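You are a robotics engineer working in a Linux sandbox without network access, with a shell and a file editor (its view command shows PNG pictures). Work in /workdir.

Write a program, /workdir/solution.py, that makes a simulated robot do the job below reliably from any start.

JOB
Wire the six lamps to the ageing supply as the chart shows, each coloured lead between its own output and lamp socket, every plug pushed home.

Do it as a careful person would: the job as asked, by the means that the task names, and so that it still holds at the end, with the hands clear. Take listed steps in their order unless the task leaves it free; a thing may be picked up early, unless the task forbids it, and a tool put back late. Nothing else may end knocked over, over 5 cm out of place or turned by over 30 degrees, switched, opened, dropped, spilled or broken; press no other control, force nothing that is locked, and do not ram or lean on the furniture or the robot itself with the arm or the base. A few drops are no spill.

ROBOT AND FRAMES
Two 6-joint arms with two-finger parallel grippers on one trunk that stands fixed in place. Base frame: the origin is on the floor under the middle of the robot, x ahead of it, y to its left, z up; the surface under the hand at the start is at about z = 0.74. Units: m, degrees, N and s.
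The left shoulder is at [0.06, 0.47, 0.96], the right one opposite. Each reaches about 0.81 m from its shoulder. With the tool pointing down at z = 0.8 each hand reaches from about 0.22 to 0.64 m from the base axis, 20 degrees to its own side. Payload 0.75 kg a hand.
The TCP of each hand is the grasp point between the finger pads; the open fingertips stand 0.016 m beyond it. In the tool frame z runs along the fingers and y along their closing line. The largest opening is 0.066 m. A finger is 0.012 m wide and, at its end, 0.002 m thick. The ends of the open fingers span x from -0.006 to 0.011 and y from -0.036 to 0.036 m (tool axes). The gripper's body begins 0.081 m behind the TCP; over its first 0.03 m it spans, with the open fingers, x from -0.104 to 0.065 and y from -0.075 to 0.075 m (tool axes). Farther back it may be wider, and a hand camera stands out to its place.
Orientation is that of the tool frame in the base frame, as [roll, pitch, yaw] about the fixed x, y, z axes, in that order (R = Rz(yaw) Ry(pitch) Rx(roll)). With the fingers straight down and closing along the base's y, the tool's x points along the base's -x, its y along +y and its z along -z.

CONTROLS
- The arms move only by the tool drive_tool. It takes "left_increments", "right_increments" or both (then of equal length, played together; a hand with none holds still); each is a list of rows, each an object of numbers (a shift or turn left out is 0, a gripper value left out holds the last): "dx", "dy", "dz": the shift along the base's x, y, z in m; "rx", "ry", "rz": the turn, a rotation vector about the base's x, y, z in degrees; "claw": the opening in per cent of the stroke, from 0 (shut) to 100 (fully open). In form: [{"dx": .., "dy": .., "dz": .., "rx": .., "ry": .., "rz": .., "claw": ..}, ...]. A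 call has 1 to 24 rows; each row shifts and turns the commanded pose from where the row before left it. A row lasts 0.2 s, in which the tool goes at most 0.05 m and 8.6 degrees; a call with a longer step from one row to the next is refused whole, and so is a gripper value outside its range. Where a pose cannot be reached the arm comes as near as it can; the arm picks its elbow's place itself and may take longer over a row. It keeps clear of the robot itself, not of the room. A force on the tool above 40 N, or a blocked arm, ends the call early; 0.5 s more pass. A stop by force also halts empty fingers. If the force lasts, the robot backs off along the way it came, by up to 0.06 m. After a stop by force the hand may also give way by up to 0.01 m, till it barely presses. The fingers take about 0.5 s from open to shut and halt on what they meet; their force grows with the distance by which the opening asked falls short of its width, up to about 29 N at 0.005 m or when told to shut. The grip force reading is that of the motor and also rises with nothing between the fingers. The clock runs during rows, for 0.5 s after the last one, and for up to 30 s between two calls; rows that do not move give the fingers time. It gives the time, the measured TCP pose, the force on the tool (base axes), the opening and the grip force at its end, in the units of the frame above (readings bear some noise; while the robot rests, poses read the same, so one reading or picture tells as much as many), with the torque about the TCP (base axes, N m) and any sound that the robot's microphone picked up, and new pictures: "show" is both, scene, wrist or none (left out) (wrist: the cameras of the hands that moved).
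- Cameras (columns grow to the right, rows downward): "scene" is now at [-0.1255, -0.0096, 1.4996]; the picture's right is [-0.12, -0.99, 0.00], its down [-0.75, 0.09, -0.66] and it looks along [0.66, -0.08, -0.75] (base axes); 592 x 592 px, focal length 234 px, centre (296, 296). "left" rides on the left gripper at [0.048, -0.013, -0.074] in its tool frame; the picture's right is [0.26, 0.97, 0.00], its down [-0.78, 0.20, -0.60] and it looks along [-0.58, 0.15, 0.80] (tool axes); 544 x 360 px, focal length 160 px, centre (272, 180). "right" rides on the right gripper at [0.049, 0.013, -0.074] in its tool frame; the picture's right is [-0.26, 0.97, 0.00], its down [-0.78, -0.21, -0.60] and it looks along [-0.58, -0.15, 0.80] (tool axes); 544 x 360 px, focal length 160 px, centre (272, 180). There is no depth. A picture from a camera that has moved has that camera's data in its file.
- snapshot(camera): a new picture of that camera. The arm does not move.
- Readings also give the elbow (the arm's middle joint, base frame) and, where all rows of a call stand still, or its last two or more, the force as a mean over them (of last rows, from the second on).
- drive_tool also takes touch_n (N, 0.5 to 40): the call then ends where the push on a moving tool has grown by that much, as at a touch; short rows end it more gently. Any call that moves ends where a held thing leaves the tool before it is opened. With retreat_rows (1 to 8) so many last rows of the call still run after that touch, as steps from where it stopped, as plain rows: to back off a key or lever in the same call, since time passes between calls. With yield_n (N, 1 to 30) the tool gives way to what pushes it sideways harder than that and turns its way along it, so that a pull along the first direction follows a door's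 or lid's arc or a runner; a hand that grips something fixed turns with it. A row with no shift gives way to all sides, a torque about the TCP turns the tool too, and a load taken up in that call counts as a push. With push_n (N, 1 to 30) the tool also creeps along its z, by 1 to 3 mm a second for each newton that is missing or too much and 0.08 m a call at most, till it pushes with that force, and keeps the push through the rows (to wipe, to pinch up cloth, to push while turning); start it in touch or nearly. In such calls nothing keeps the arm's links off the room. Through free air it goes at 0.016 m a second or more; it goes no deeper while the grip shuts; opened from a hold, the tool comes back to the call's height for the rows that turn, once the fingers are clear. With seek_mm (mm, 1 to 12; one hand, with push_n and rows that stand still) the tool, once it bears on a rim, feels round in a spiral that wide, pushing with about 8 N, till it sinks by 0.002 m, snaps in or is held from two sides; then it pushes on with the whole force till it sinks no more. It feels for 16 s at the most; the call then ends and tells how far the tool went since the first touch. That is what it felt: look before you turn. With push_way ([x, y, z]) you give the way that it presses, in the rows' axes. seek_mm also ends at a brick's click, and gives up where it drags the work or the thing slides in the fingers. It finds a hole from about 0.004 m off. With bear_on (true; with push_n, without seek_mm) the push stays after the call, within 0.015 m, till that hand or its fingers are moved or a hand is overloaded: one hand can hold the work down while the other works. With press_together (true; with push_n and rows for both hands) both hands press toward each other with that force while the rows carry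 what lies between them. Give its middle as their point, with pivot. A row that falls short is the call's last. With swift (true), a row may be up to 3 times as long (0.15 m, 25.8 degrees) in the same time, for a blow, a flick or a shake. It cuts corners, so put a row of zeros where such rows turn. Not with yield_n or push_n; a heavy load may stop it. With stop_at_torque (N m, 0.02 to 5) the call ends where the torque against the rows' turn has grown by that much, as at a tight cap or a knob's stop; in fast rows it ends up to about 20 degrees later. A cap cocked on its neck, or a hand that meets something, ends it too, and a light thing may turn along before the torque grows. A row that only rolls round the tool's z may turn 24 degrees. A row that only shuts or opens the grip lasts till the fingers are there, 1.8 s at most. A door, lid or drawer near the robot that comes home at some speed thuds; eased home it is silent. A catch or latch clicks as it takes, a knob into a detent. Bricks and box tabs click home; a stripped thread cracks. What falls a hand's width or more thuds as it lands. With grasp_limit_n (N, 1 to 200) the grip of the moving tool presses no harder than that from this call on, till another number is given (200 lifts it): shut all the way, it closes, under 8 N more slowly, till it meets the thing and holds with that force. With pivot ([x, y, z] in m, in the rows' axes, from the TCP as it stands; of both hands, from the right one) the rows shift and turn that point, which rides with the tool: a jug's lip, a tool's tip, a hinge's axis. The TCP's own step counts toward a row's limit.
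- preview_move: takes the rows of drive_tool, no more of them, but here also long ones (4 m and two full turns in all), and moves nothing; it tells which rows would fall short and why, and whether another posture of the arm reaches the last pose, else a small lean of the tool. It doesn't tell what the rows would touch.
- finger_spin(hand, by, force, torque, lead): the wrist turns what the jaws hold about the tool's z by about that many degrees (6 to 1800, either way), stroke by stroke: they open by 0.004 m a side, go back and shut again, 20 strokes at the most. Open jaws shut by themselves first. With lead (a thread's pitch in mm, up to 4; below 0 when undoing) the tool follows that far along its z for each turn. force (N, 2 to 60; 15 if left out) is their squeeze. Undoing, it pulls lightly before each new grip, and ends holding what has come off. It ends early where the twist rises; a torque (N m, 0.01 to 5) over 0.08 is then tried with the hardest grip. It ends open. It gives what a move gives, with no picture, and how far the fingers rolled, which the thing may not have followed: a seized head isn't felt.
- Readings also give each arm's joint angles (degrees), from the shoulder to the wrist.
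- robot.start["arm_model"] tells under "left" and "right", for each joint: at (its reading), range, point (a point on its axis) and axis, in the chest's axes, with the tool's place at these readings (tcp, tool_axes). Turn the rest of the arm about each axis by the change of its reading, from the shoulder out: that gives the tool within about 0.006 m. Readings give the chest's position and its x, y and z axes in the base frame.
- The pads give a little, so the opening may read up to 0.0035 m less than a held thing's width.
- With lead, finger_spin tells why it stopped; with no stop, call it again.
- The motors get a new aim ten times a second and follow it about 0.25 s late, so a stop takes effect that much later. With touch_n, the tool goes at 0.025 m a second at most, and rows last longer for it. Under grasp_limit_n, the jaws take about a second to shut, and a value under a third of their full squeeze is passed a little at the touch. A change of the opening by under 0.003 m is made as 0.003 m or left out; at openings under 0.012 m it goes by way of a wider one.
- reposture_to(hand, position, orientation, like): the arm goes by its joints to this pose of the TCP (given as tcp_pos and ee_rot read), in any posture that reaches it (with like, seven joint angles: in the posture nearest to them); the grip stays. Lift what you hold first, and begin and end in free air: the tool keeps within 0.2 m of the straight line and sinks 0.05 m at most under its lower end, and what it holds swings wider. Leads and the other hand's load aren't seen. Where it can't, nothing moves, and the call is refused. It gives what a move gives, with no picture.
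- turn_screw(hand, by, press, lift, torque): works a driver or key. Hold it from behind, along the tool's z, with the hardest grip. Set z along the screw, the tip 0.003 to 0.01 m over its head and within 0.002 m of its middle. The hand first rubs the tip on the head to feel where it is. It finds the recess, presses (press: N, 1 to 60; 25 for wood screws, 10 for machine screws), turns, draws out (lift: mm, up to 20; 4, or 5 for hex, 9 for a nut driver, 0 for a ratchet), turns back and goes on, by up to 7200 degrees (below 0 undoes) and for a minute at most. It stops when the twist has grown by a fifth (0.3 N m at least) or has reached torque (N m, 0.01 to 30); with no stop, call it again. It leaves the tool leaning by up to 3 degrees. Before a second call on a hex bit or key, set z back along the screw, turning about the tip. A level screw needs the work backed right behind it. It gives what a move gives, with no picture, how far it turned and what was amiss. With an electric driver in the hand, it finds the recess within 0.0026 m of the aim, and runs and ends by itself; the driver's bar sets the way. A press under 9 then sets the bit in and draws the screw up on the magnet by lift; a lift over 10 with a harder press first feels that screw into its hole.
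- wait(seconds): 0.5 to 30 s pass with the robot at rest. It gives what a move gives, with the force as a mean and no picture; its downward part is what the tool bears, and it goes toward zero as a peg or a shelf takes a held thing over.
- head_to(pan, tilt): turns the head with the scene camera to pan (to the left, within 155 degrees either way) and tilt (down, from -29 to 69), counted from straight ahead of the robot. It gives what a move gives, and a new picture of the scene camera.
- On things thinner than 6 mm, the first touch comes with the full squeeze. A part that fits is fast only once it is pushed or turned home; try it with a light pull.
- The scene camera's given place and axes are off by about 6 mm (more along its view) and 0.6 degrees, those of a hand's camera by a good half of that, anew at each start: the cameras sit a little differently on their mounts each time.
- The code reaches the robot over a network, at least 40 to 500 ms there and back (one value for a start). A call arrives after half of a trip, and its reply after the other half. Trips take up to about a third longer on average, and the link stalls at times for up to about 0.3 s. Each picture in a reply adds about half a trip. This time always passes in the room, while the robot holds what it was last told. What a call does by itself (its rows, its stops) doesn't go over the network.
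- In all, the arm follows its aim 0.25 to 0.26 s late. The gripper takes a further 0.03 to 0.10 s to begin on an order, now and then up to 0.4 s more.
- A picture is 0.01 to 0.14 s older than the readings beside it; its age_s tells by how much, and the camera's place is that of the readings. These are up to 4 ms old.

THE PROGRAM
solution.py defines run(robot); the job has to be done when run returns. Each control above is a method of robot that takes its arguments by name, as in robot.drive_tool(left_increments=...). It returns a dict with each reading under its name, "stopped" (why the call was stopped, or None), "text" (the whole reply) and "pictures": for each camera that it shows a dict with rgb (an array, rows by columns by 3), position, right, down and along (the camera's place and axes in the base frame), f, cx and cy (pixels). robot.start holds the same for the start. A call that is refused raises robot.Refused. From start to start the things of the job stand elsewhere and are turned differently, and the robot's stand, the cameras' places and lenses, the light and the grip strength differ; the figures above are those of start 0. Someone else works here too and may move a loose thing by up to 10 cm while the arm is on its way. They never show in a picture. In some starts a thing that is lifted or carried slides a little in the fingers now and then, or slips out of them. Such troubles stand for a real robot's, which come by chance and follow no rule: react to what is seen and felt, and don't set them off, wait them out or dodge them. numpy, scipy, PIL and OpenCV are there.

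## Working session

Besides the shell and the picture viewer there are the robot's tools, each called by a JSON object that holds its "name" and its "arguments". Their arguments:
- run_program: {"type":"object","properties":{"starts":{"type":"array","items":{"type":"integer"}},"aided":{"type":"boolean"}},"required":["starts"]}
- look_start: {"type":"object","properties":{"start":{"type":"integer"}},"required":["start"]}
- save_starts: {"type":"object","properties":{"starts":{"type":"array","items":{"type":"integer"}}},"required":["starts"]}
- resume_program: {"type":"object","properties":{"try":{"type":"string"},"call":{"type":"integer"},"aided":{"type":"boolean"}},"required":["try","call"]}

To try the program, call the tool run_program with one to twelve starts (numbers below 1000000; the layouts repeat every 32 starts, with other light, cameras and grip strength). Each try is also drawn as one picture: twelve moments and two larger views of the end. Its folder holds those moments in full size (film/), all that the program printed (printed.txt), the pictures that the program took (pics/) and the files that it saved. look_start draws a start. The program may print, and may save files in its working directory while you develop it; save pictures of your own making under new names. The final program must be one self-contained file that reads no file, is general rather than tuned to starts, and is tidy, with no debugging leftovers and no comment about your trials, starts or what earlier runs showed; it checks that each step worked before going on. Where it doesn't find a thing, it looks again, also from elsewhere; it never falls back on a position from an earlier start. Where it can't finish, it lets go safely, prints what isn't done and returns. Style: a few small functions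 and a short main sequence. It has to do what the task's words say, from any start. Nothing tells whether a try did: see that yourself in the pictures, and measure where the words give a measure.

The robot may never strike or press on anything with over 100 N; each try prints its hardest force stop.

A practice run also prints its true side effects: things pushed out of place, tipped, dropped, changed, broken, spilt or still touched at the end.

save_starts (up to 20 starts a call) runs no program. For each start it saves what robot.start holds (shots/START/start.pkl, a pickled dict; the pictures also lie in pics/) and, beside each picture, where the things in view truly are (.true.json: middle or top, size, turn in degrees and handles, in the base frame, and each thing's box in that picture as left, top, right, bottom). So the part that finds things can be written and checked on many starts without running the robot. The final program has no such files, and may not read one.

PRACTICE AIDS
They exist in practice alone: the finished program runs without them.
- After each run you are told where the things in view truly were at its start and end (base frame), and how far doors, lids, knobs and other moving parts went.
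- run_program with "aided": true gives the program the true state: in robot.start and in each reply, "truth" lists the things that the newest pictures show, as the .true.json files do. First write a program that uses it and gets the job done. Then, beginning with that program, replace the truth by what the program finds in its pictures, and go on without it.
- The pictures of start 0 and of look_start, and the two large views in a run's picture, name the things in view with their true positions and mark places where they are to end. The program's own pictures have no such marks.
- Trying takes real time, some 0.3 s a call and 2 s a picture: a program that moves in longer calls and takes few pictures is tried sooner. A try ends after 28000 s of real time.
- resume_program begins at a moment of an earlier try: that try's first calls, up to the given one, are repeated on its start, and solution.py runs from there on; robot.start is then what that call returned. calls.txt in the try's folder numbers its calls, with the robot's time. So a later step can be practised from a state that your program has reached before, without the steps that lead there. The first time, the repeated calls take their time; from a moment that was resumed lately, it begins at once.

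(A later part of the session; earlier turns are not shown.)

```bash
cd /workdir && cat src/50_see.py src/60_grip.py src/80_tug.py
```

```text
# ---------------------------------------------------------------- seeing plugs

PINCH = frame((-12.4 * MM, 0, 0))  # the point on a plug where the fingers take it
SIGHT_LINE = PINCH @ turned("y", 35)  # its x runs along the hand camera's view of a held plug
ON_BENCH = spread((5, 5, 1), (10, 5, 10))
IN_HAND = spread((1, 0.4, 0.6), (1, 2.5, 1), SIGHT_LINE)
SLIPPED = spread((2, 0.5, 2), (2, 5, 1.5), SIGHT_LINE)
IN_SOCKET = spread((4, 0.3, 0.3), (12, 1, 1))
ASKEW = spread((2, 4, 4), (15, 10, 10))


def seat_of(socket, roll=0.0):
    return frame((0, SOCKET_Y[socket], SOCKET_Z)) @ turned("x", roll)


def hide_plugged(cell, view):
    for socket in cell.plugged:
        view.hidden = painted(view, view.hidden, apply(seat_of(socket), np.vstack(PLUG_PARTS) * [1.2, 1.3, 1.3]), 1)
    return view


def distance(plug, other):
    return np.linalg.norm(middle_of(plug) - middle_of(other))


def alike(plug, other, shift, degrees):
    return distance(plug, other) < shift and plug[:3, 0] @ other[:3, 0] > np.cos(np.radians(degrees))


def fit_loose(view, colour, guess):
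    """Fit a plug near a guess: lying flat or, twisted by its cable, on an edge or on its nose."""
    best = fit_plug(view, colour, guess, ON_BENCH)
    for pitch, roll in itertools.product((0, 14, 30), (0, 30, -30)):
        if best[1] < 0.8:
            start = lying(*middle_of(guess)[:2], heading_of(guess)) @ frame((13 * MM, 0, 0.7 * MM))
            start = start @ turned("y", pitch) @ turned("x", roll)
            towards = view.pose[:3, 3] - middle_of(start)
            start = shifted(start, *(towards / towards[2] * [1, 1, 0] * (middle_of(start)[2] - LYING_Z)))
            plug, share = fit_plug(view, colour, start, ON_BENCH, (7, 5, 3, 2, 1.5))
            best = max(best, (plug, share - pitch / 300), key=lambda fit: fit[1])
    return best


def painted(view, image, points, value):
    """A copy of a picture with the outline of these points filled in."""
    return cv2.fillConvexPoly(image.copy(), cv2.convexHull(view.project(points).astype(np.int32)), value)


def trailing(view, colour, plug):
    """How much more of the lead's colour shows behind a plug's body than ahead of it."""
    amount = painted(view, colourness(view, colour, strict=True) * (1 - view.hidden), apply(plug, PLUG_PARTS[0]), 0)
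    spots = MM * np.array([[(end * x - 13.6, y, -2) for x in range(17, 44, 2) for y in range(-6, 7, 2)]
                           for end in (-1, 1)])
    behind, ahead = sample(amount, view.project(apply(plug, spots))).mean(1)
    return behind - ahead


def loose_plugs(view, colour, guesses=(), least=0.58):
    """The plugs that a hand camera's picture confirms, each with the share of its outline seen.

    A lesser share will do for one that lies where it was expected."""
    starts = [*guesses, *(plug for _, plug in search_plugs(view, colour, 2))]
    starts += [plug @ frame((-27 * MM, 0, 0)) @ turned("z", 180) for plug in starts]
    found, fits = [], [fit_loose(view, colour, start) for start in starts]
    for plug, share in sorted(fits, key=lambda fit: -fit[1] - 0.4 * trailing(view, colour, fit[0])):
        expected = any(distance(plug, guess) < 12 * MM for guess in guesses)
        if share > (least if expected else 0.72) and -15 < pitch_of(plug) < 45 \
                and all(distance(plug, other) > 11 * MM for _, other in found):
            found.append((share, plug))
    return found


def sight_plug(view, colour, guess, bold):
    """The plug nearest to the guess in a hand camera's picture, or None. A bold look makes do with less."""
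    found = loose_plugs(view, colour, [guess], 0.4 if bold else 0.58)
    say("sight", *[f"{s:.2f}{pm(p)}" for s, p in found])  #DEV
    plug = min(found, key=lambda find: distance(find[1], guess) - 0.05 * find[0], default=(0, None))[1]
    if plug is not None and covered(view, colour, plug):
        raise Trouble(f"a cable lies over the {colour} plug")
    return plug


def sweep(cell, colour):
    """Look for a lead's loose plugs with the hand cameras, all along the bench."""
    for y, arm in itertools.product((0.1, 0.3, 0.48), cell.arms):
        cell.go(arm, cell.near(arm, (-0.22, arm.side * y, 0.13), tilt=0))
        arm.grip(FULL_OPENING)
        found = loose_plugs(hide_plugged(cell, cell.look(arm)), colour)
        say("sweep", arm.name, y, *[pm(p) for _, p in found])  #DEV
        if found:
            return found
    raise Trouble(f"no loose {colour} plug was found")


def find_plugs(cell, colour, scene):
    """The loose plugs of a lead in the scene picture, each with its score."""
    return [find for find in search_plugs(scene, colour, 1 if cell.anchor(colour) else 2) if find[0] > 0.6]


def lead_places(scene, colour):
    """The places on the bench, 2 mm apart, that have a lead's colour."""
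    x, y = np.meshgrid(np.arange(-0.29, 0, 2 * MM), np.arange(-0.62, 0.62, 2 * MM))
    places = np.stack([x, y, 0 * x + CABLE_Z], -1)
    return places[sample(colourness(scene, colour, strict=True), scene.project(places)) > 0.3]


def clutter(view):
    """How strongly each pixel has the colour of any lead."""
    return np.max([colourness(view, colour, strict=True) for colour in HUES], 0) * (1 - view.hidden)


def crowding(view, places):
    """How densely leads lie around each place."""
    around = MM * np.array([(x, y, 0) for x in range(-24, 25, 4) for y in range(-24, 25, 4)])
    return sample(clutter(view), view.project(places[:, None] + around)).mean(1)


def covered(view, colour, plug):
    """Whether another lead lies over a plug, where the fingers would carry it along."""
    inside = painted(view, 0 * view.hidden, apply(plug, PLUG_PARTS[0] * [0.65, 0.8, 0.8]), 1)
    others = np.max([colourness(view, other, strict=True) for other in HUES if other != colour], 0)
    say("cover", round(((others > 0.5) * inside * (1 - view.hidden)).sum() / max(inside.sum(), 1), 2))  #DEV
    return ((others > 0.5) * inside * (1 - view.hidden)).sum() > 0.08 * inside.sum()


def cable_beside(view, plug):
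    """Whether a cable lies where the fingers would come down."""
    spots = MM * np.array([[(x, side * y, 0) for x in range(-20, -4, 2)] for side in (1, -1) for y in range(9, 16)])
    spots = apply(lying(*plug[:2, 3], heading_of(plug)), spots) * [1, 1, 0] + [0, 0, CABLE_Z]
    amount = painted(view, clutter(view), apply(plug, PLUG_PARTS[0] * [1, 1.2, 1.2]), 0)
    return (sample(amount, view.project(spots)) > 0.5).sum() > 5


def twin_side(view, colour, plug):
    """1 or -1 if the lead's other plug lies close by this one's left or right, else 0."""
    spots = MM * np.array([[(x, side * y, 4) for x in range(-20, -4, 2) for y in range(12, 17)] for side in (1, -1)])
    pixels = view.project(apply(lying(*plug[:2, 3], heading_of(plug)), spots))
    return (sample(colourness(view, colour, strict=True), pixels).mean(1) > 0.45) @ [1, -1]


def squared(held):
    """A plug's pose on the tool once the pads have centred it and set it square."""
    along = unit(held[:3, 0] * [1, 0, 1])
    across = np.array([0, -np.sign(along[0]), 0])
    pinch = frame((held @ PINCH)[:3, 3] * [1, 0, 1], np.c_[along, across, np.cross(along, across)])
    return pinch @ np.linalg.inv(PINCH)


def sight_held(cell, arm, colour, held):
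    """The held plug's pose on the tool; it may have turned or slid since it was last seen.

    A plug that is held over its corners counts as square to the fingers, as its pin is round."""
    if not PLUG_WIDTHS[0] < arm.opening < PLUG_WIDTHS[1]:
        raise Trouble(f"the {colour} plug has slipped out")
    view = cell.look(arm)
    view.hidden = finger_mask(view, np.linalg.inv(arm.pose) @ view.pose, arm.opening, (-arm.side,))
    corner = np.interp(arm.opening / MM, (12, 14.5, 16, 16.9), (0, 13, 26, 45))

    def best(moves, covariance):
        options = []
        for (x, z, pitch), roll in itertools.product(moves, {corner, -corner} if corner > 4 else {0}):
            start = squared(held) @ PINCH @ frame((x * MM, 0, z * MM)) @ turned("y", pitch) @ np.linalg.inv(PINCH)
            plug, share = fit_plug(view, colour, arm.pose @ start @ turned("x", roll), covariance)
            options.append((share - np.hypot(x, z) / 100 - abs(pitch) / 300, plug @ turned("x", -roll)))
        return max(options, key=lambda option: option[0])

    share, plug = best([(0, 0, 0), (0, 0, -10)], IN_HAND)
    if share < 0.6:
        other = best(itertools.product((0, -5, 5), (0, -3, 3), (0, -15, 15, -30)), SLIPPED)
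        share, plug = other if other[0] > share + 0.05 else (share, plug)
    say("held", pm(np.linalg.inv(HELD) @ np.linalg.inv(arm.pose) @ plug), round(share, 2), "at", pm(plug))  #DEV
    note("held", dict(colour=colour, plug=plug, tool=arm.pose, before=held, share=share, opening=arm.opening))  #DEV
    return np.linalg.inv(arm.pose) @ plug, share > 0.45


def sight_plugged(view, colour, socket):
    """The pose of the plug that sits in a socket or hangs askew by it, or None."""
    fits = [fit_plug(view, colour, shifted(seat_of(socket, roll), x * MM), IN_SOCKET)
            for x in (0, -4, -8) for roll in (0, -22, 22, 45)]
    if max(share for _, share in fits) < 0.7:
        for y, z, yaw, pitch in itertools.product((0, -9, 9), (0, -7), (0, -20, 20), (0, -20)):
            start = shifted(seat_of(socket), -4 * MM, y * MM, z * MM) @ turned("z", yaw) @ turned("y", pitch)
            plug, share = fit_plug(view, colour, start, ASKEW)
            fits.append((plug, share - 0.15))
    plug, share = max(fits, key=lambda fit: fit[1])
    say("seated", socket, pm(np.linalg.inv(seat_of(socket)) @ plug), round(share, 2))  #DEV
    return plug if share > 0.5 and plug[0, 3] > -0.012 else None


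def stand_off(plug, socket):
    """How far a plug that sits straight in a socket stands off the panel; infinite for any other."""
    if plug is None or not alike(shifted(plug, -plug[0, 3]), seat_of(socket), 2.5 * MM, 7):
        return np.inf
    return -plug[0, 3]


# ---------------------------------------------------------------- choosing grips

TILT = 27


def grip_pose(thing, style, floor, opening=14 * MM):
    """The tool astride the thing's origin, with its lower fingertip at the floor's height."""
    swivel, tilt, lean = style
    tool = tool_pose(thing[:3, 3], heading_of(thing) + swivel, tilt, lean)
    lowest = apply(tool, fingers_at(opening))[:, 2].min()
    return tool @ frame((0, 0, (floor - lowest) / tool[2, 2]))


def plug_grip(plug, style, high=False):
    """A grip on a plug; a high one keeps the fingertips above the cables."""
    swivel, tilt, lean = style
    tilt += np.clip(pitch_of(plug) - 4, 0, 18) * np.cos(np.radians(swivel))
    floor = max(middle_of(plug)[2] - 6.5 * MM, 5.5 * MM if high else 1.5 * MM)
    return grip_pose(plug @ PINCH, (swivel, tilt, lean), floor)


def awkwardness(style):
    swivel, tilt, lean = style
    return abs((swivel + 90) % 180 - 90) / 12 + abs(tilt - TILT) / 16 + (lean / 12) ** 2 + (swivel > 90) / 2


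STYLES = sorted(itertools.product((0, 15, -15, 30, -30, 180, 165, 195, 150, 210), (TILT, 34, 21, 10, 0, -12),
                                  (0, 10, -10, 20, -20)), key=awkwardness)
DIRECT_STYLES = [style for style in STYLES if style[0] < 90 and style[1] > 20]
HELD = np.linalg.inv(plug_grip(lying(0, 0, 0), STYLES[0])) @ lying(0, 0, 0)
SEAT_TURNS = sorted(itertools.product((0, 10, -10, 20, -20, 30, -30), (0, 3, -3, 6, -6)),
                    key=lambda turn: abs(turn[0]) + 5 * abs(turn[1]))


def can_grip(cell, arm, tool):
    return all(cell.fits(arm, shifted(tool, z=z)) for z in (0, 0.05))


def choose_seat(cell, arm, socket, held, turns=SEAT_TURNS):
    """The plug's seat, rolled and a little pitched so that the hand fits there, or None."""
    for roll, pitch in turns:
        seat = seat_of(socket, roll) @ turned("y", pitch)
        tool = seat @ np.linalg.inv(held)
        if cell.fits(arm, tool, margin=2 * MM, but=socket) and arm.reach(shifted(tool, -0.05)) is not None:
            return seat
    return None


def direct_grips(cell, plug, socket, styles=DIRECT_STYLES):
    """For each arm that can take the plug straight to the socket: cost, arm and style."""
    for arm in cell.arms:
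        seats = {}
        for tilt in {style[1] for style in styles}:
            held = np.linalg.inv(plug_grip(lying(0, 0, 0), (0, tilt, 0))) @ lying(0, 0, 0)
            seats[tilt] = choose_seat(cell, arm, socket, held, [turn for turn in SEAT_TURNS if not turn[1]])
        for style in styles:
            if seats[style[1]] is not None and can_grip(cell, arm, plug_grip(plug, style)):
                stretch = max(abs(arm.shoulder[1] - SOCKET_Y[socket]) - 0.47, 0)
                yield awkwardness(style) + 3 * abs(seats[style[1]][2, 1]) + 20 * stretch, arm, style
                break


def choose_grip(cell, plug, socket):
    """The cheapest grip as cost, arm, style and whether it serves for plugging in.

    There is none for a plug that lies beneath a plugged one."""
    ends = apply(plug, [(0, 0, 0), (-0.03, 0, 0)])
    if any(x > -0.055 and abs(y - SOCKET_Y[name]) < 0.022 for x, y, _ in ends for name in cell.plugged):
        return None
    options = [(*option, True) for option in direct_grips(cell, plug, socket)]
    for arm in cell.arms if not options or min(option[0] for option in options) > 4 else ():
        style = next((style for style in STYLES if can_grip(cell, arm, plug_grip(plug, style))), None)
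        if style is not None:
            options.append((4 + awkwardness(style), arm, style, False))
    return min(options, key=lambda option: option[0], default=None)


# ---------------------------------------------------------------- tugging a lead

STEP = 5 * MM
CABLE_STYLES = sorted(itertools.product((0, 20, -20, 40, -40, 180, 160, 200, 140, 220), (TILT, 34, 15, 0),
                                        (0, 12, -12, 22, -22)), key=awkwardness)


def trace_lead(views, colour, plug):
    """Points a step apart from a plug's tail along its cable to the front of the other plug.

    A beam search keeps the smooth courses that run over most of the lead's colour."""
    layers = [np.dstack([np.minimum(2 * colourness(view, colour, strict=True), 1), np.minimum(2 * clutter(view), 1),
                         np.ones_like(view.hidden)]) * (1 - view.hidden[..., None]) for view in views]
    starts = np.array(list(itertools.product(range(-6, 7, 3), range(160, 201, 10))))
    paths = apply(plug, [(-0.03, y * MM, 0) for y in starts[:, 0]])[:, None]
    headings, scores = np.radians(heading_of(plug) + starts[:, 1]), np.zeros(len(starts))
    turns, best = np.radians(np.arange(-30, 31, 7.5)), (0, paths[0])
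    for _ in range(102):
        parent, turn = (a.ravel() for a in np.meshgrid(np.arange(len(paths)), turns))
        heading = headings[parent] + turn
        points = paths[parent, -1] + STEP * np.c_[np.cos(heading), np.sin(heading), np.full(len(turn), -0.5)]
        points[:, 2] = np.maximum(points[:, 2], CABLE_Z)
        own, other, seen = np.max([sample(layer, view.project(points)[None])[0]
                                   for layer, view in zip(layers, views)], 0).T
        fresh = (np.linalg.norm(paths[parent, :-4] - points[:, None], axis=-1) > 7 * MM).all(1)
        score = (scores[parent] + own * fresh + (np.maximum(own, other) - 1) * seen / 2
                 - 1.5 * turn ** 2 - 0.1 - (points[:, 0] > 0))
        order = np.argsort(-score)
        cells = np.round(np.c_[points[:, :2] / (3 * MM), heading / 0.25])[order]
        keep = order[np.sort(np.unique(cells, axis=0, return_index=True)[1])[:500]]
        paths = np.concatenate([paths[parent[keep]], points[keep, None]], 1)
        headings, scores = heading[keep], score[keep]
        best = max(best, (scores[0], paths[0]), key=lambda option: option[0])
    note("trace", dict(colour=colour, plug=plug, poses=[view.pose for view in views], path=best[1]))  #DEV
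    return best[1]


def view_lead(cell, y):
    """Two pictures from above that together show the bench on either side of y."""
    arm, views = cell.nearest(y)[0], []
    for x in (-0.17, -0.07):
        cell.go(arm, cell.near(arm, (x, y, 0.19), -15 * arm.side, tilt=0))
        if arm.opening < 0.06:
            arm.grip(FULL_OPENING)
        views.append(cell.look(arm))
    return views


def choose_cable_grip(cell, views, course, whim):
    """A free place on the cable near the end of its course: arm, pose, style and the place's index.

    The greater the whim, the more the choice varies from one go to the next."""
    landing = MM * np.array([(x, side * y, 0) for x in range(-8, 9, 2) for y in range(8, 17, 2) for side in (1, -1)])
    clutters, best = [clutter(view) for view in views], (np.inf, None)
    for k in range(len(course) - 12, max(len(course) // 2 - 4, 14), -2):
        way = course[k + 2] - course[k - 2]
        cable = frame(course[k]) @ turned("z", np.degrees(np.arctan2(way[1], way[0])))
        crowded = max(sample(amount, view.project(apply(cable, landing))[None]).mean()
                      for amount, view in zip(clutters, views))
        cost = 15 * STEP * (len(course) - k) + 25 * crowded + whim * cell.dice.random()
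        for style, arm in itertools.product(CABLE_STYLES, cell.arms):
            if cost + awkwardness(style) / 2 < best[0] and can_grip(cell, arm, grip_pose(cable, style, 0)):
                best = cost + awkwardness(style) / 2, (arm, cable, style, k)
    if best[1] is None:
        raise Trouble("there is no room to grip the cable")
    return best[1]


def hover_over_cable(cell, arm, colour, cable, style):
    """Lower the open fingers towards a cable, centring them on it. Returns the cable's pose."""
    cell.go(arm, shifted(grip_pose(cable, style, 0), z=0.06))
    arm.grip(OPENING)
    across = np.arange(-24, 25)
    spots = MM * np.array([[(x, y, 0) for x in range(-6, 7, 2)] for y in across])
    for z in (0.035, 0.022):
        view = cell.look(arm)
        seen = sample(colourness(view, colour, strict=True), view.project(apply(cable, spots))).mean(1)
        seen = gaussian_filter1d(seen, 1.5) * np.exp(-(across / 30) ** 2)
        say("cable", across[seen.argmax()], seen.max())  #DEV
        if seen.max() < 0.08:
            raise Trouble(f"the {colour} cable is not there")
        cable = cable @ frame((0, across[seen.argmax()] * MM, 0))
        tool = grip_pose(cable, style, 0)
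        if not cell.fits(arm, tool, margin=2 * MM):
            raise Trouble("there is no room to grip the cable")
        arm.move(shifted(tool, z=z))
    return cable


def pinch_cable(arm, colour, cable, style):
    """Pinch a cable. One that stands off the bench sits loose above the fingertips, so they then try higher up."""
    arm.creep(apply(grip_pose(cable, style, 2 * MM, OPENING), FINGERTIP), 2, 4, FINGERTIP)
    arm.slacken()
    arm.grip(11 * MM)
    close_on(arm, grip_pose(cable, style, 0.5 * MM, 5 * MM), -MM, 9.5 * MM, short=6 * MM, steps=2)
    for _ in range(3):
        if arm.opening < MM:
            arm.grip(16 * MM)
            arm.move(shifted(arm.pose, z=7 * MM))
            arm.grip(0)
            say("higher", arm.opening)  #DEV
    if arm.opening < MM:
        raise Trouble(f"the fingers missed the {colour} cable")


def choose_pull(cell, arm, course, k, socket, anchored, scene):
    """The shift of the held place k on a course that draws the plug at its end into the open."""
    goals = np.array([(x, course[k, 1] + y, 0) for x in np.arange(-0.22, -0.05, 0.02)
                      for y in np.arange(-0.2, 0.21, 0.02)])
    end, shifts = course[-1] * [1, 1, 0], goals - course[k] * [1, 1, 0]
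    pull = np.linalg.norm(end - goals, axis=1) - STEP * (len(course) - k)  # below 0 while the cable is slack
    drawn = end + unit(goals - end) * np.maximum(pull, 0)[:, None]
    cost = (np.maximum(np.abs(drawn[:, 0] + 0.14), 0.03) + 0.05 * np.abs(drawn[:, 1] - SOCKET_Y[socket])
            + 0.5 * crowding(scene, drawn) + 0.4 * np.linalg.norm(shifts, axis=1)
            + np.interp(pull, (-0.3, 0, 0.055), (0.6, 0.275, 0)))
    if anchored:
        cost += 10 * (np.linalg.norm(goals - course[0], axis=1) > STEP * k - 0.02)
    return next((shift for shift in shifts[np.argsort(cost)] if can_grip(cell, arm, shifted(arm.pose, *shift))),
                np.zeros(3))


def tug(cell, colour, plug, socket, scene):
    """Draw a plug that cannot be gripped into the open by its cable. It need not show if the other is plugged."""
    anchor = cell.anchor(colour)
    known = seat_of(anchor) if anchor else plug
    views = view_lead(cell, np.mean([apply(pose, (-0.1, 0, 0))[1] for pose in (known, plug) if pose is not None]))
    course = trace_lead(views, colour, known)
    if not anchor:
        course = np.vstack([course[::-1], apply(plug, [(-k * STEP, 0, 0) for k in range(5, -1, -1)])])
    arm, cable, style, k = choose_cable_grip(cell, views, course, cell.goes[colour] / 3)
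    say("tug", arm.name, pm(cable), style, k, len(course), course[-1] * 1000)  #DEV
    pinch_cable(arm, colour, hover_over_cable(cell, arm, colour, cable, style), style)
    start, shift = arm.pose, choose_pull(cell, arm, course, k, socket, bool(anchor), scene)
    say("tug by", shift * 1000)  #DEV
    arm.grip(0, force=2.5)  # the cable slides rather than unplug anything
    say("clutch", arm.opening)  #DEV
    rise = max(0.036 - start[2, 3], 0)
    arm.move(shifted(start, *(0.015 * unit(shift))[:2], rise), shifted(start, *shift[:2], rise),
             shifted(start, *shift[:2], 0.02 - start[2, 3]), stride=0.02)
    say("tugged", arm.opening)  #DEV
    release(arm)
```

```bash
cd /workdir && cat dev/s.sh dev/seg.sh dev/raw.py dev/lib.py dev/fin.py | head -150; ls; ls runs 2>/dev/null | tail
```

```text
#!/bin/bash
cd /workdir; python3 dev/sumr.py $1 | sed -E 's/seat[0-9]+[0-9A-F]\([-0-9.]+,-?0\.[0-4][0-9]*\) //g; s/ F18//g; s/aside(.)@[0-9]+ (hi )?lay/as\1/g; s/a_cable_lies_over/cover/g; s/something_fingers._way/way/g; s/fingers_missed_cable/missed/g; s/seat[0-9]+(.)\((-[0-9.]+),0.[6-9][0-9]*\) reseat/re\1(\2)/g' | cut -c1-${2:-1300}
#!/bin/bash
# seg.sh RUN START from to [exclude regex]
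f=$(ls -d /workdir/runs/$(printf %03d $1)_start$2)/dev.txt
awk -v a=$3 -v b=$4 '{n=substr($1,2)+0; if(n>=a&&n<=b)print}' $f | grep -Ev "${5:- cal | creep}" | sed 's/  */ /g; s/\[ /[/g' | cut -c1-190
"""raw.py cols scale box RUN.start:first-last ... : plain hand pictures"""
from lib import *
from PIL import ImageDraw
cols=int(sys.argv[1]); sc=float(sys.argv[2]); box=[int(b) for b in sys.argv[3].split(',')]; ims=[]
for a in sys.argv[4:]:
    name,_,r=a.partition(':'); lo,hi=map(int,r.split('-')); R=Run(name)
    for ix,call in sorted(R.call.items(),key=lambda t:t[1]):
        if lo<=call<=hi and ix[0]!='scene':
            im=dots(R.view(ix),np.zeros((0,2)),sc=sc,box=box); ImageDraw.Draw(im).text((3,3),f'{name}@{call}',fill=(255,255,0)); ims.append(im)
stack(ims,cols); print(len(ims))
import sys, glob, pickle, numpy as np
from PIL import Image
sys.path.insert(0,'/workdir/dev')
from zoom import zoom, stack
np.set_printoptions(precision=2,suppress=True,linewidth=180)
exec(''.join(open(f).read() for f in sorted(glob.glob('/workdir/src/*.py'))))
def note(*a): pass
def say(*a): pass
def pm(p): return np.round(np.r_[p[:3, 3] * 1000, np.degrees(rotvec(p[:3, :3]))], 1)
class Run:
    def __init__(s,n):
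        n,_,st=str(n).partition('.')
        s.dir=glob.glob(f'/workdir/runs/{int(n):03d}_start{st or "*"}')[0]
        s.log,s.notes=pickle.load(open(s.dir+'/log.pkl','rb'))
        s.files={c:sorted(glob.glob(f'{s.dir}/pics/*_{c}.png'),key=lambda f:int(f.split('/')[-1].split('_')[0])) for c in ('left','right','scene')}
        s.pics={p['index']:p for _,_,r in s.log for p in r['pictures'].values()}
        s.call={p['index']:i for i,(_,_,r) in enumerate(s.log) for p in r['pictures'].values()}
    def pic(s,ix):
        p=dict(s.pics[ix]); p['rgb']=np.array(Image.open(s.files[ix[0]][ix[1]]).convert('RGB')); return p
    def view(s,ix,pose=None): return View(s.pic(ix),pose)
def dots(view,pix,ok=None,sc=3,box=None,flip=True,rad=1.3,gamma=1):
    rgb=(255*(view.rgb/255)**gamma).astype('u1')
    im=cv2.resize(rgb,None,fx=sc,fy=sc,interpolation=cv2.INTER_CUBIC)
    ok=np.ones(len(pix),bool) if ok is None else ok
    for (u,v),o in zip(pix,ok):
        if abs(u)<1e4 and abs(v)<1e4: cv2.circle(im,(int(u*sc*16-8),int(v*sc*16-8)),int(rad*16),(0,255,0) if o else (255,0,255),-1,cv2.LINE_AA,4)
    im=Image.fromarray(im)
    if box: im=im.crop([int(b*sc) for b in box])
    return im.rotate(180) if flip else im
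class FakeRobot:
    def __init__(s,R):
        s.start=dict(R.log[0][2]); s.start['pictures']={c:R.pic((c,0)) for c in R.log[0][2]['pictures']}
def joint_moves(R,name):
    """per drive call: index, q before, commanded dq, actual dq"""
    a=Arm(FakeRobot(R),name,R.log[0][2]); out=[]
    for i,(n,kw,r) in enumerate(R.log[1:],1):
        q0=a.q.copy()
        if name+'_tcp_pos' in r: a.read(r)
        rows=kw.get(name+'_increments')
        if rows:
            p=a.chain(q0)[0]; q=q0
            for w in rows:
                st=np.array([w.get(k,0) for k in ROW_KEYS],float); st[3:]=np.radians(st[3:]); p=nudged(p,st); q=a.solve(p,q)[0]
            out.append((i,np.degrees(q0),np.degrees(q-q0),np.degrees(a.q-q0),len(rows)))
    return out
"""fin.py RUN : the last true place of every plug against its socket"""
from lib import *
TS=pickle.load(open('truest.pkl','rb')); CH=dict(zip("123456BADCFE",2*["red","yellow","green","blue","white","orange"]))
for d in sorted(glob.glob(f'/workdir/runs/{int(sys.argv[1]):03d}_start*')):
    st=int(d.split('start')[-1]); R=Run(f'{sys.argv[1]}.{st}'); out=[]
    for s,y in SOCKET_Y.items():
        v='--'
        for n,kw,r in R.log[-60:]:
            for t in r.get('truth') or []:
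                c=np.array(t['centre'])-TS[st%32]
                if t['name']==CH[s]+' plug' and abs(c[1]-y)<.005 and c[0]>-.02 and abs(c[2]-.04)<.005: v=round(c[0]*1000)
        out.append(f'{s}:{v}')
    print(st,' '.join(out))
build.sh
dev
exp
final.sh
pics
runs
shots
solution.py
src
src_v0
src_v1
src_v2
src_v3
src_v4
src_v5
src_v6
src_v7
src_v8
src_v9
start0
027_start133
027_start134
027_start136
027_start137
027_start138
027_start142
027_start143
027_start144
027_start145
027_start148
```

```bash
cd /workdir && grep -n "blue\|seated 4\|EVENT" runs/027_start138/dev.txt | sed 's/  */ /g' | cut -c1-170 | tail -50
```

```text
2:[3] station [515. 10. 740.] {'red': '1B', 'yellow': '2A', 'green': '3D', 'blue': '4C', 'white': '5F', 'orange': '6E'}
4:[4] station [515. 10. 740.] {'red': '1B', 'yellow': '2A', 'green': '3D', 'blue': '4C', 'white': '5F', 'orange': '6E'}
16:[27] order ['orange', 'yellow', 'red', 'green', 'white', 'blue']
174:[175] EVENT asidey
213:[218] EVENT twin
285:[294] EVENT out2
438:[446] EVENT asidew
551:[568] EVENT out5
573:[599] found blue 0.92[-217 314 105] 0.69[-160 321 22] 0.41[-187 198 97] 0.40[-162 301 45]
574:[599] ===== blue C 1 0
618:[640] found blue 0.87[-164 320 75] 0.48[-146 203 -157] 0.43[ -58 240 -172] 0.42[-190 183 45]
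619:[640] ===== blue 4 2 0
660:[680] seated 4 [-1.7 0.1 -0.1 -2.4 0.2 1.8] 0.94
661:[680] EVENT reseat
677:[699] seated 4 [-2.3 -0.1 0. -3. 0.3 0. ] 0.95
678:[699] EVENT reseat
694:[717] seated 4 [-2.1 -0. -0.1 -1.2 0.2 -0.8] 0.96
765:[793] EVENT reseat
790:[820] EVENT out6
792:[822] seated 4 [-1. 0. 0. 43.7 0. -0.1] 0.01
794:[824] seated 4 [0. 0. 0. 0. 0. 0.] 0.0
796:[826] seated 4 [0. 0. 0. 0. 0. 0.] 0.0
797:[826] EVENT out4
853:[881] found blue 0.97[-162 89 90] 0.46[ -44 238 -165] 0.40[ -68 214 -142] 0.40[-156 25 -82]
854:[881] ===== blue 4 3 0
966:[990] found blue 0.96[-91 -10 7] 0.50[-88 75 -82] 0.50[-154 -23 -165] 0.43[-36 244 52]
967:[990] ===== blue 4 4 0
1084:[1104] found blue 0.95[-153 45 15] 0.49[-214 28 -165] 0.45[ -77 191 -127] 0.43[-109 83 -97]
1085:[1104] ===== blue 4 5 1
1102:[1129] found blue 0.94[-156 49 22] 0.43[-109 83 -97] 0.42[ -77 193 -127] 0.42[-216 25 -157]
1103:[1129] ===== blue 4 6 2
1179:[1201] seated 4 [-1.6 -0.2 -0.2 -1.4 0.2 -0. ] 0.96
1180:[1201] EVENT reseat
1231:[1250] EVENT reseat
1259:[1280] EVENT reseat
1278:[1302] seated 4 [-1.6 -0.4 -0.2 -1.8 0.3 -0.5] 0.96
1279:[1302] EVENT reseat
1295:[1321] seated 4 [-1.9 -0.2 -0.1 -2.7 0.1 -0.3] 0.95
1296:[1321] EVENT reseat
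1312:[1339] seated 4 [-1.5 0. -0.2 1.2 0.8 -0.6] 0.94
1335:[1363] EVENT reseat
1354:[1385] seated 4 [-1.7 -0.1 -0.1 0.3 0.3 -0.5] 0.97
1355:[1385] EVENT reseat
1371:[1404] seated 4 [-2. -0.1 -0.2 -2.1 0.5 -0.2] 0.95
1372:[1404] EVENT reseat
1388:[1422] seated 4 [-1.4 -0.3 -0.2 -1. 0.7 -0.8] 0.94
1412:[1448] seated 4 [-1.7 -0.3 -0.2 -1.6 0.3 -0.8] 0.97
```

```bash
cd /workdir; ls runs | wc -l; du -sh runs
```

```text
102
5.4G	runs
```

```bash
cd /workdir && sh dev/seg.sh 27 138 640 720 " cal | creep" | head -70; sh dev/seg.sh 27 138 1150 1205 " cal | creep" | head -60
```

```text
[640] found blue 0.87[-164 320 75] 0.48[-146 203 -157] 0.43[-58 240 -172] 0.42[-190 183 45]
[640] ===== blue 4 2 0
[640] pick left (0, 27, 0) True [-164.6 320.6 6.5 0. 0. 75. ]
[643] sight 0.79[-163.2 312.5 6.9 0.7 2.5 81. ]
[643] cover 0.0
[645] sight 0.76[-163.4 312.9 7.2 -0.8 3.7 81. ]
[645] cover 0.0
[645] high False
[650] sunk [-0.2 0.11 -1.36] [-3.8 3.9 5. ]
[651] closed [-0.2 0.11 -1.36] 0.012 [-6.8 6.1 4.8]
[653] held [-0.6 -0.4 -0.6 -0. 1.1 -1.3] 0.69 at [-164.8 298.8 60.1 -0.7 0.8 80. ]
[655] held [0. -0.1 -0.9 0. -0.1 -0.8] 0.92 at [-79.8 -23. 50.9 -9.4 0.1 0.7]
[659] held [-0.2 -0.3 -0.7 -0.3 -0.3 -1.1] 0.92 at [-31.4 -26.1 40.9 -10.9 -0.1 -0.6]
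[666] push 0 [-9.2 -25.7 39.9 -11. -0.1 -0.7] [-12.2 16.7 3.3] 
[667] push 0 [-9.1 -25.9 39.8 -10.9 0.1 -0.5] [-14. 17.9 2.6] 
[668] push 3 [-7.8 -26. 39.9 -10.6 0.3 -1.1] [-10.3 8.3 1.6] 
[669] push 3 [-7.3 -26.3 39.9 -10.6 0.2 -1.2] [-15.4 16.9 2.5] 
[670] push 6 [-5. -26.5 39.8 -10.4 0.3 -0.8] [-22.3 20. 4.5] 
[671] push 6 [-4.6 -26.6 39.8 -10.3 0.3 -0.9] [-23.3 21.3 5.4] 
[672] push 9 [-3.6 -27. 39.7 -10.7 -0. -0.6] [-5.7 -8.6 0.8] 
[673] push 12 [-2.4 -27. 39.6 -10.4 -0.2 -1.4] [-23.5 11.1 3.5] 
[674] push 12 [-2.1 -26.9 39.6 -10.3 -0.3 -1.4] [-27.4 18.8 3. ] 
[675] pushed 12 [-1.8 -25.7 40. -10. -0.3 -1.6] [-6.6 11.8 0.9] snap
[680] seated 4 [-1.7 0.1 -0.1 -2.4 0.2 1.8] 0.94
[680] EVENT reseat
[687] sunk [-0.1 -0.53 -0.08] [1.3 2.2 4. ]
[688] closed [-0.1 -0.53 -0.08] 0.012 [2.7 5. 3.9]
[689] push 0 [-1.4 -24. 39.5 0.6 -0.2 0.5] [-11.5 -13.8 7.1] 
[690] push 3 [-1.3 -23.9 39.3 0.4 -0.3 0.4] [-15.3 -12.6 8.2] 
[691] push 6 [-0.8 -23.8 39.1 0.5 -0.5 0.4] [-7.2 4.5 6.8] 
[692] push 9 [-0.5 -23.9 39. 0.1 -0.6 0.9] [-21.4 -12.1 7.7] 
[693] push 12 [-0.2 -23.7 38.9 0. -0.7 1. ] [-20.7 -3.9 5.7] 
[694] push 15 [0.2 -23.7 38.8 -0. -0.8 1. ] [-23.7 -4.4 5.7] 
[695] pushed 15 [-0.6 -23.9 39. -0.3 -0.9 1. ] [-3.8 -4.1 1.7] 
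[699] seated 4 [-2.3 -0.1 0. -3. 0.3 0. ] 0.95
[699] EVENT reseat
[706] sunk [-0.5 0.05 -0.13] [-0.2 -0.9 4.3]
[707] closed [-0.5 0.05 -0.13] 0.012 [-1.5 -4.1 3.7]
[708] push 0 [-2. -24.4 39.7 0.8 -0.7 -0.1] [-12.9 -15. 6.9] 
[709] push 3 [-1.9 -24.3 39.6 0.6 -1. 0. ] [-3. 3.1 7. ] 
[710] push 6 [-1.7 -24.1 39.5 0.5 -1.1 0.3] [-8.3 0.9 7. ] 
[711] push 9 [-1.7 -24. 39.4 0.5 -1.1 0.3] [-14. -1.9 5.1] 
[712] push 12 [-1.2 -24.1 39.2 0.4 -1.2 0.5] [-19. -4.3 5.5] 
[713] push 15 [-0.7 -24. 39. 0.3 -1.4 0.7] [-22.6 -3.9 5.9] 
[714] pushed 15 [-1.6 -24.2 39.2 0. -1.6 0.7] [-4.2 -4.2 2.2] 
[717] seated 4 [-2.1 -0. -0.1 -1.2 0.2 -0.8] 0.96
[719] found yellow 1.02[-171 211 135] 0.63[-30 446 -172] 0.54[-14 225 45] 0.54[-54 431 -157]
[719] ===== yellow 2 9 0
[719] pick left (-15, 21, 0) True [-171.2 211.2 6.5 0. 0. 135. ]
[1155] push 0 [-9.3 -24.6 38.4 0.4 -3.2 0.5] [-11.7 -13.8 2. ] 
[1156] push 0 [-8.2 -24.1 38.7 0.3 -3.1 0.4] [-12.1 -14.1 2.7] 
[1157] push 0 [-8.1 -23.9 38.6 0.2 -3. 0.3] [-11.9 -15.5 3.8] 
[1158] push 3 [-6.2 -24. 38.6 0.2 -3. 0.6] [-12.2 -10.6 3.6] 
[1159] push 3 [-5.5 -24.1 38.6 0.1 -3. 0.5] [-17.9 -17. 3.5] 
[1160] push 6 [-4. -23.9 38.7 0.2 -3.2 0.7] [-13.8 -8.2 2.6] 
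[1161] push 6 [-3.8 -23.9 38.7 0.2 -3.2 0.7] [-14. -7.3 3.9] 
[1162] push 9 [-2.9 -23.9 38.7 -0.1 -3.1 1. ] [-14.2 -1.8 3.7] 
[1163] push 12 [-0.3 -23.9 38.4 -0.2 -3.7 0.8] [-10.6 6.8 6.1] 
[1164] push 12 [-0.3 -23.9 38.4 -0.2 -3.7 0.8] [-25.3 -9.5 5. ] 
[1165] push 15 [-0.3 -23.9 38.4 -0.5 -3.6 1.4] [-32.7 -14.1 3.7] 
[1166] pushed 15 [-0.7 -24.1 38.6 -0.9 -3.5 1.2] [-1.7 -2.3 2.2] 
[1166] touch
[1168] held [1.3 -0.2 0.1 -0.3 -16.6 1. ] 0.72 at [-65.3 -25. 34.3 -1. -8.8 1.6]
[1172] held [1.6 -0.2 -0.6 0.1 -12.3 0.6] 0.94 at [-32.6 -24.3 40.4 0.8 -1.8 -0.6]
[1174] held [0.8 -0.2 -0.2 -0.1 -12.5 0.4] 0.82 at [-65.6 -21.9 36.6 0.2 -2. -0.7]
[1178] held [0.9 -0. -0.4 -0.1 -11.1 0.4] 0.8 at [-32.7 -25.6 40.9 0.2 -1.8 0.3]
[1185] push 0 [-9.2 -24.7 41.2 0.1 -1.8 0.2] [-10.7 -14. 2.5] 
[1186] push 0 [-7.6 -23.5 41.4 0.1 -1.7 0.3] [-12.3 -13.9 1.1] 
[1187] push 0 [-7.9 -24.1 39.5 -0.2 -1.3 0.2] [-12. -13.2 2.9] 
[1188] push 3 [-6.3 -24.5 39.6 -0.4 -1.3 0.7] [-15.8 -16.1 2. ] 
[1189] push 3 [-6.1 -24.5 39.6 -0.4 -1.4 0.7] [-12.2 -10.3 1.9] 
[1190] push 6 [-4.1 -24.4 39.4 -0.5 -1.4 0.9] [-20.8 -15.6 1.3] 
[1191] push 6 [-3.8 -24.4 39.5 -0.5 -1.4 0.9] [-22.6 -15.2 2. ] 
[1192] push 9 [-2.5 -24.2 39.6 -0.7 -1.4 0.7] [-28.6 -18. 4.3] 
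[1193] push 9 [-2.3 -24.2 39.6 -0.8 -1.4 0.7] [-27.8 -18.7 4.2] 
[1194] push 12 [-0.3 -24.3 39.5 -0.9 -1.6 0.7] [-22.2 -7.2 2.7] 
[1195] push 12 [-0. -24.3 39.5 -0.9 -1.6 0.7] [-30.4 -18.1 3. ] 
[1196] push 15 [0.5 -24.1 39.4 -1. -1.6 1.3] [-32.3 -15.2 2.7] snap
[1197] push 18 [0.4 -24.2 39.4 -1.1 -1.6 1.3] [-34.4 -17.6 2.3] snap
[1198] pushed 18 [-0.5 -24.5 39.6 -1.1 -1.1 0.8] [-15.8 -21. -0.9] snap
[1201] seated 4 [-1.6 -0.2 -0.2 -1.4 0.2 -0. ] 0.96
[1201] EVENT reseat
```

```bash
cd /workdir/dev && python3 raw.py 3 1.3 100,20,450,340 27.138:655-682 27.138:1160-1203
```

```text
8
```

View /tmp/a.png

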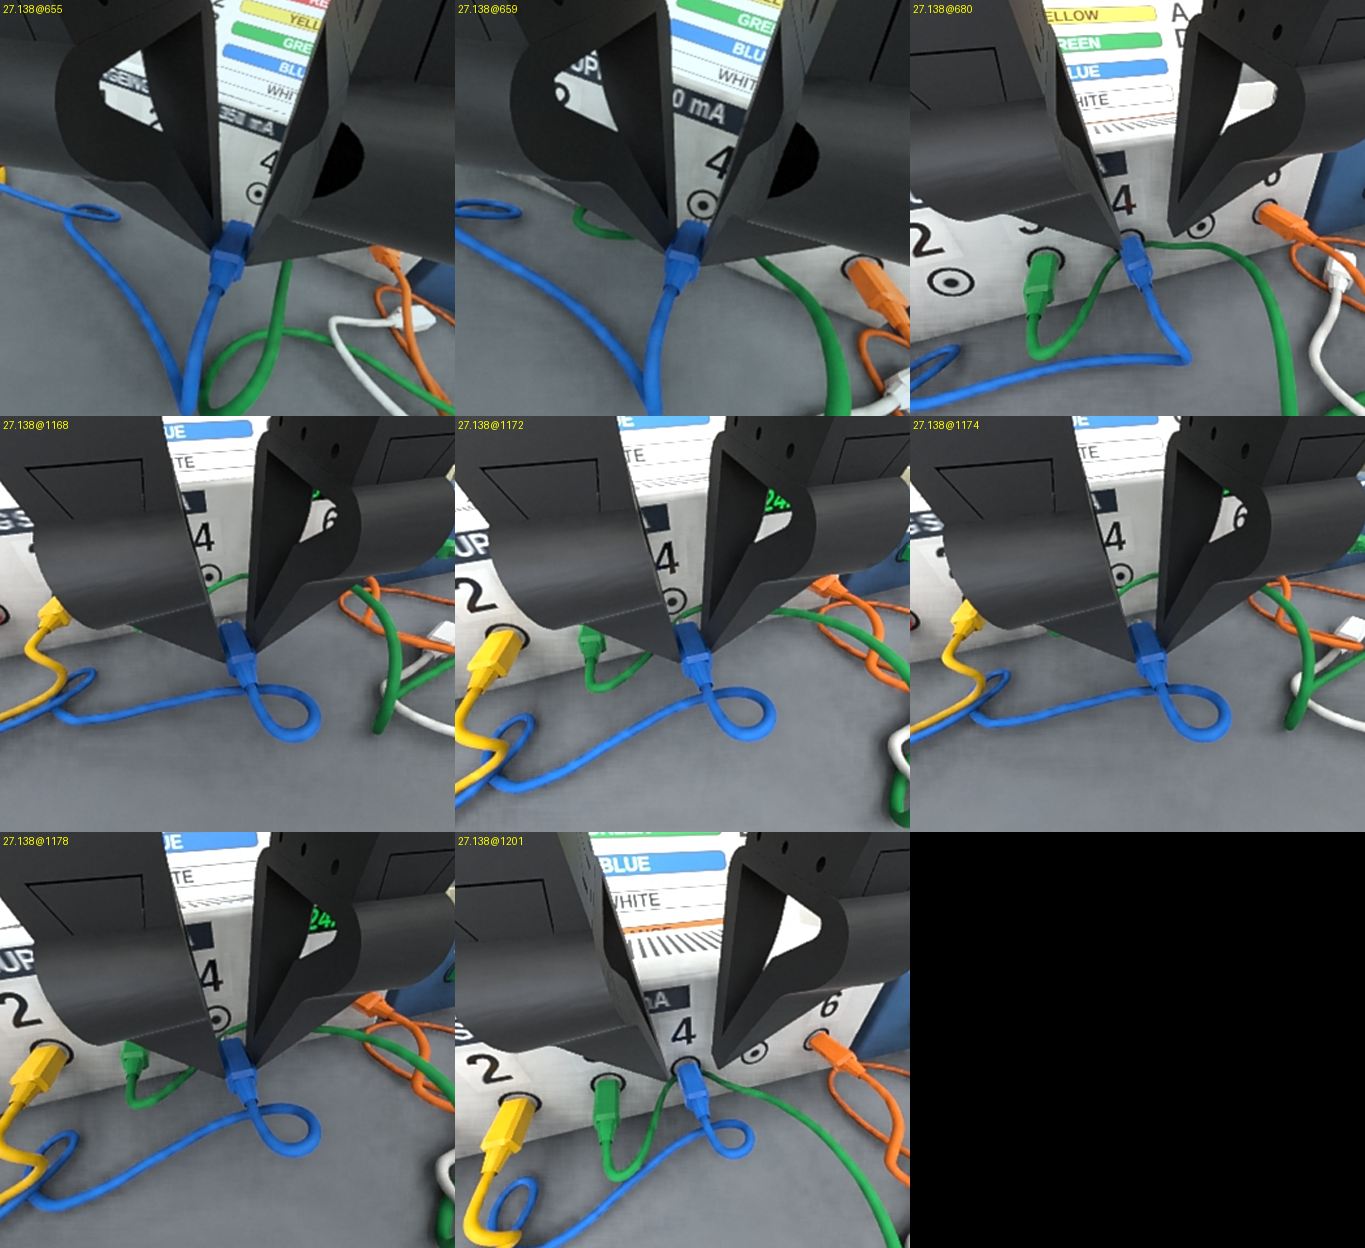

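```bash
cd /workdir && for r in 022_start22 024_start57 025_start76 025_start109 026_start119; do echo == $r; grep -E "seated|EVENT (reseat|pull|out)" runs/$r/dev.txt | sed 's/  */ /g; s/\[ /[/g' | awk '/seated/{split($4,a,"["); v=a[2]+0; if(v<-1.2) printf "%s %s %s %s| ", $1,$3,a[2],$NF} /EVENT/{printf "%s ", $3} END{print ""}'; done
```

```text
== 022_start22
[510] 2 -4. 0.75| reseat [530] 2 -3.7 0.97| reseat [549] 2 -4.1 0.82| [637] D -2.5 0.96| reseat [669] 2 -4. 0.91| reseat [689] 2 -3.7 0.97| reseat [708] 2 -4.3 0.88| 
== 024_start57
[474] 2 -3.6 0.94| reseat [494] 2 -3.8 0.96| reseat [513] 2 -3.8 0.94| pull2 [543] B -3.1 0.1| [545] B -2.4 0.1| [547] B -3.3 0.1| outB [661] B -3.2 0.07| [663] B -2.4 0.09| [665] B -3.2 0.1| outB [974] B -3.4 0.08| [976] B -2.4 0.11| [978] B -3.2 0.09| outB [1064] 2 -2.3 0.95| reseat out1 [1095] A -1.6 0.95| reseat out1 out1 out2 [1387] C -2.9 0.94| reseat [1411] B -1.7 0.94| reseat [1433] A -1.9 0.95| reseat out2 [1617] A -1.5 0.92| 
== 025_start76
[526] 5 -1.5 0.96| [618] 5 -1.5 0.94| reseat [637] 5 -1.5 0.89| reseat [655] 5 -1.6 0.94| [681] 5 -1.5 0.9| reseat [726] 5 -1.4 0.85| 
== 025_start109
[204] E -2.3 0.94| reseat [226] E -1.8 0.93| [373] 1 -1.9 0.92| reseat [391] 1 -1.9 0.97| reseat [831] E -4.5 0.93| reseat [857] 6 -2.4 0.94| reseat [889] 1 -1.5 0.93| reseat 
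== 026_start119
[468] 5 -1.3 0.88| [556] 5 -1.4 0.93| reseat [578] 4 -2.2 0.86| reseat [620] 5 -1.3 0.94| 
```

```bash
cd /workdir/dev && python3 raw.py 3 1.7 140,30,410,230 22.22:509-510 22.22:708-708 24.57:474-474 24.57:1064-1064 25.76:526-526 25.76:726-726 25.109:373-373 25.109:889-889 26.119:468-468 26.119:620-620 26.119:578-578 24.57:1617-1617
```

```text
12
```

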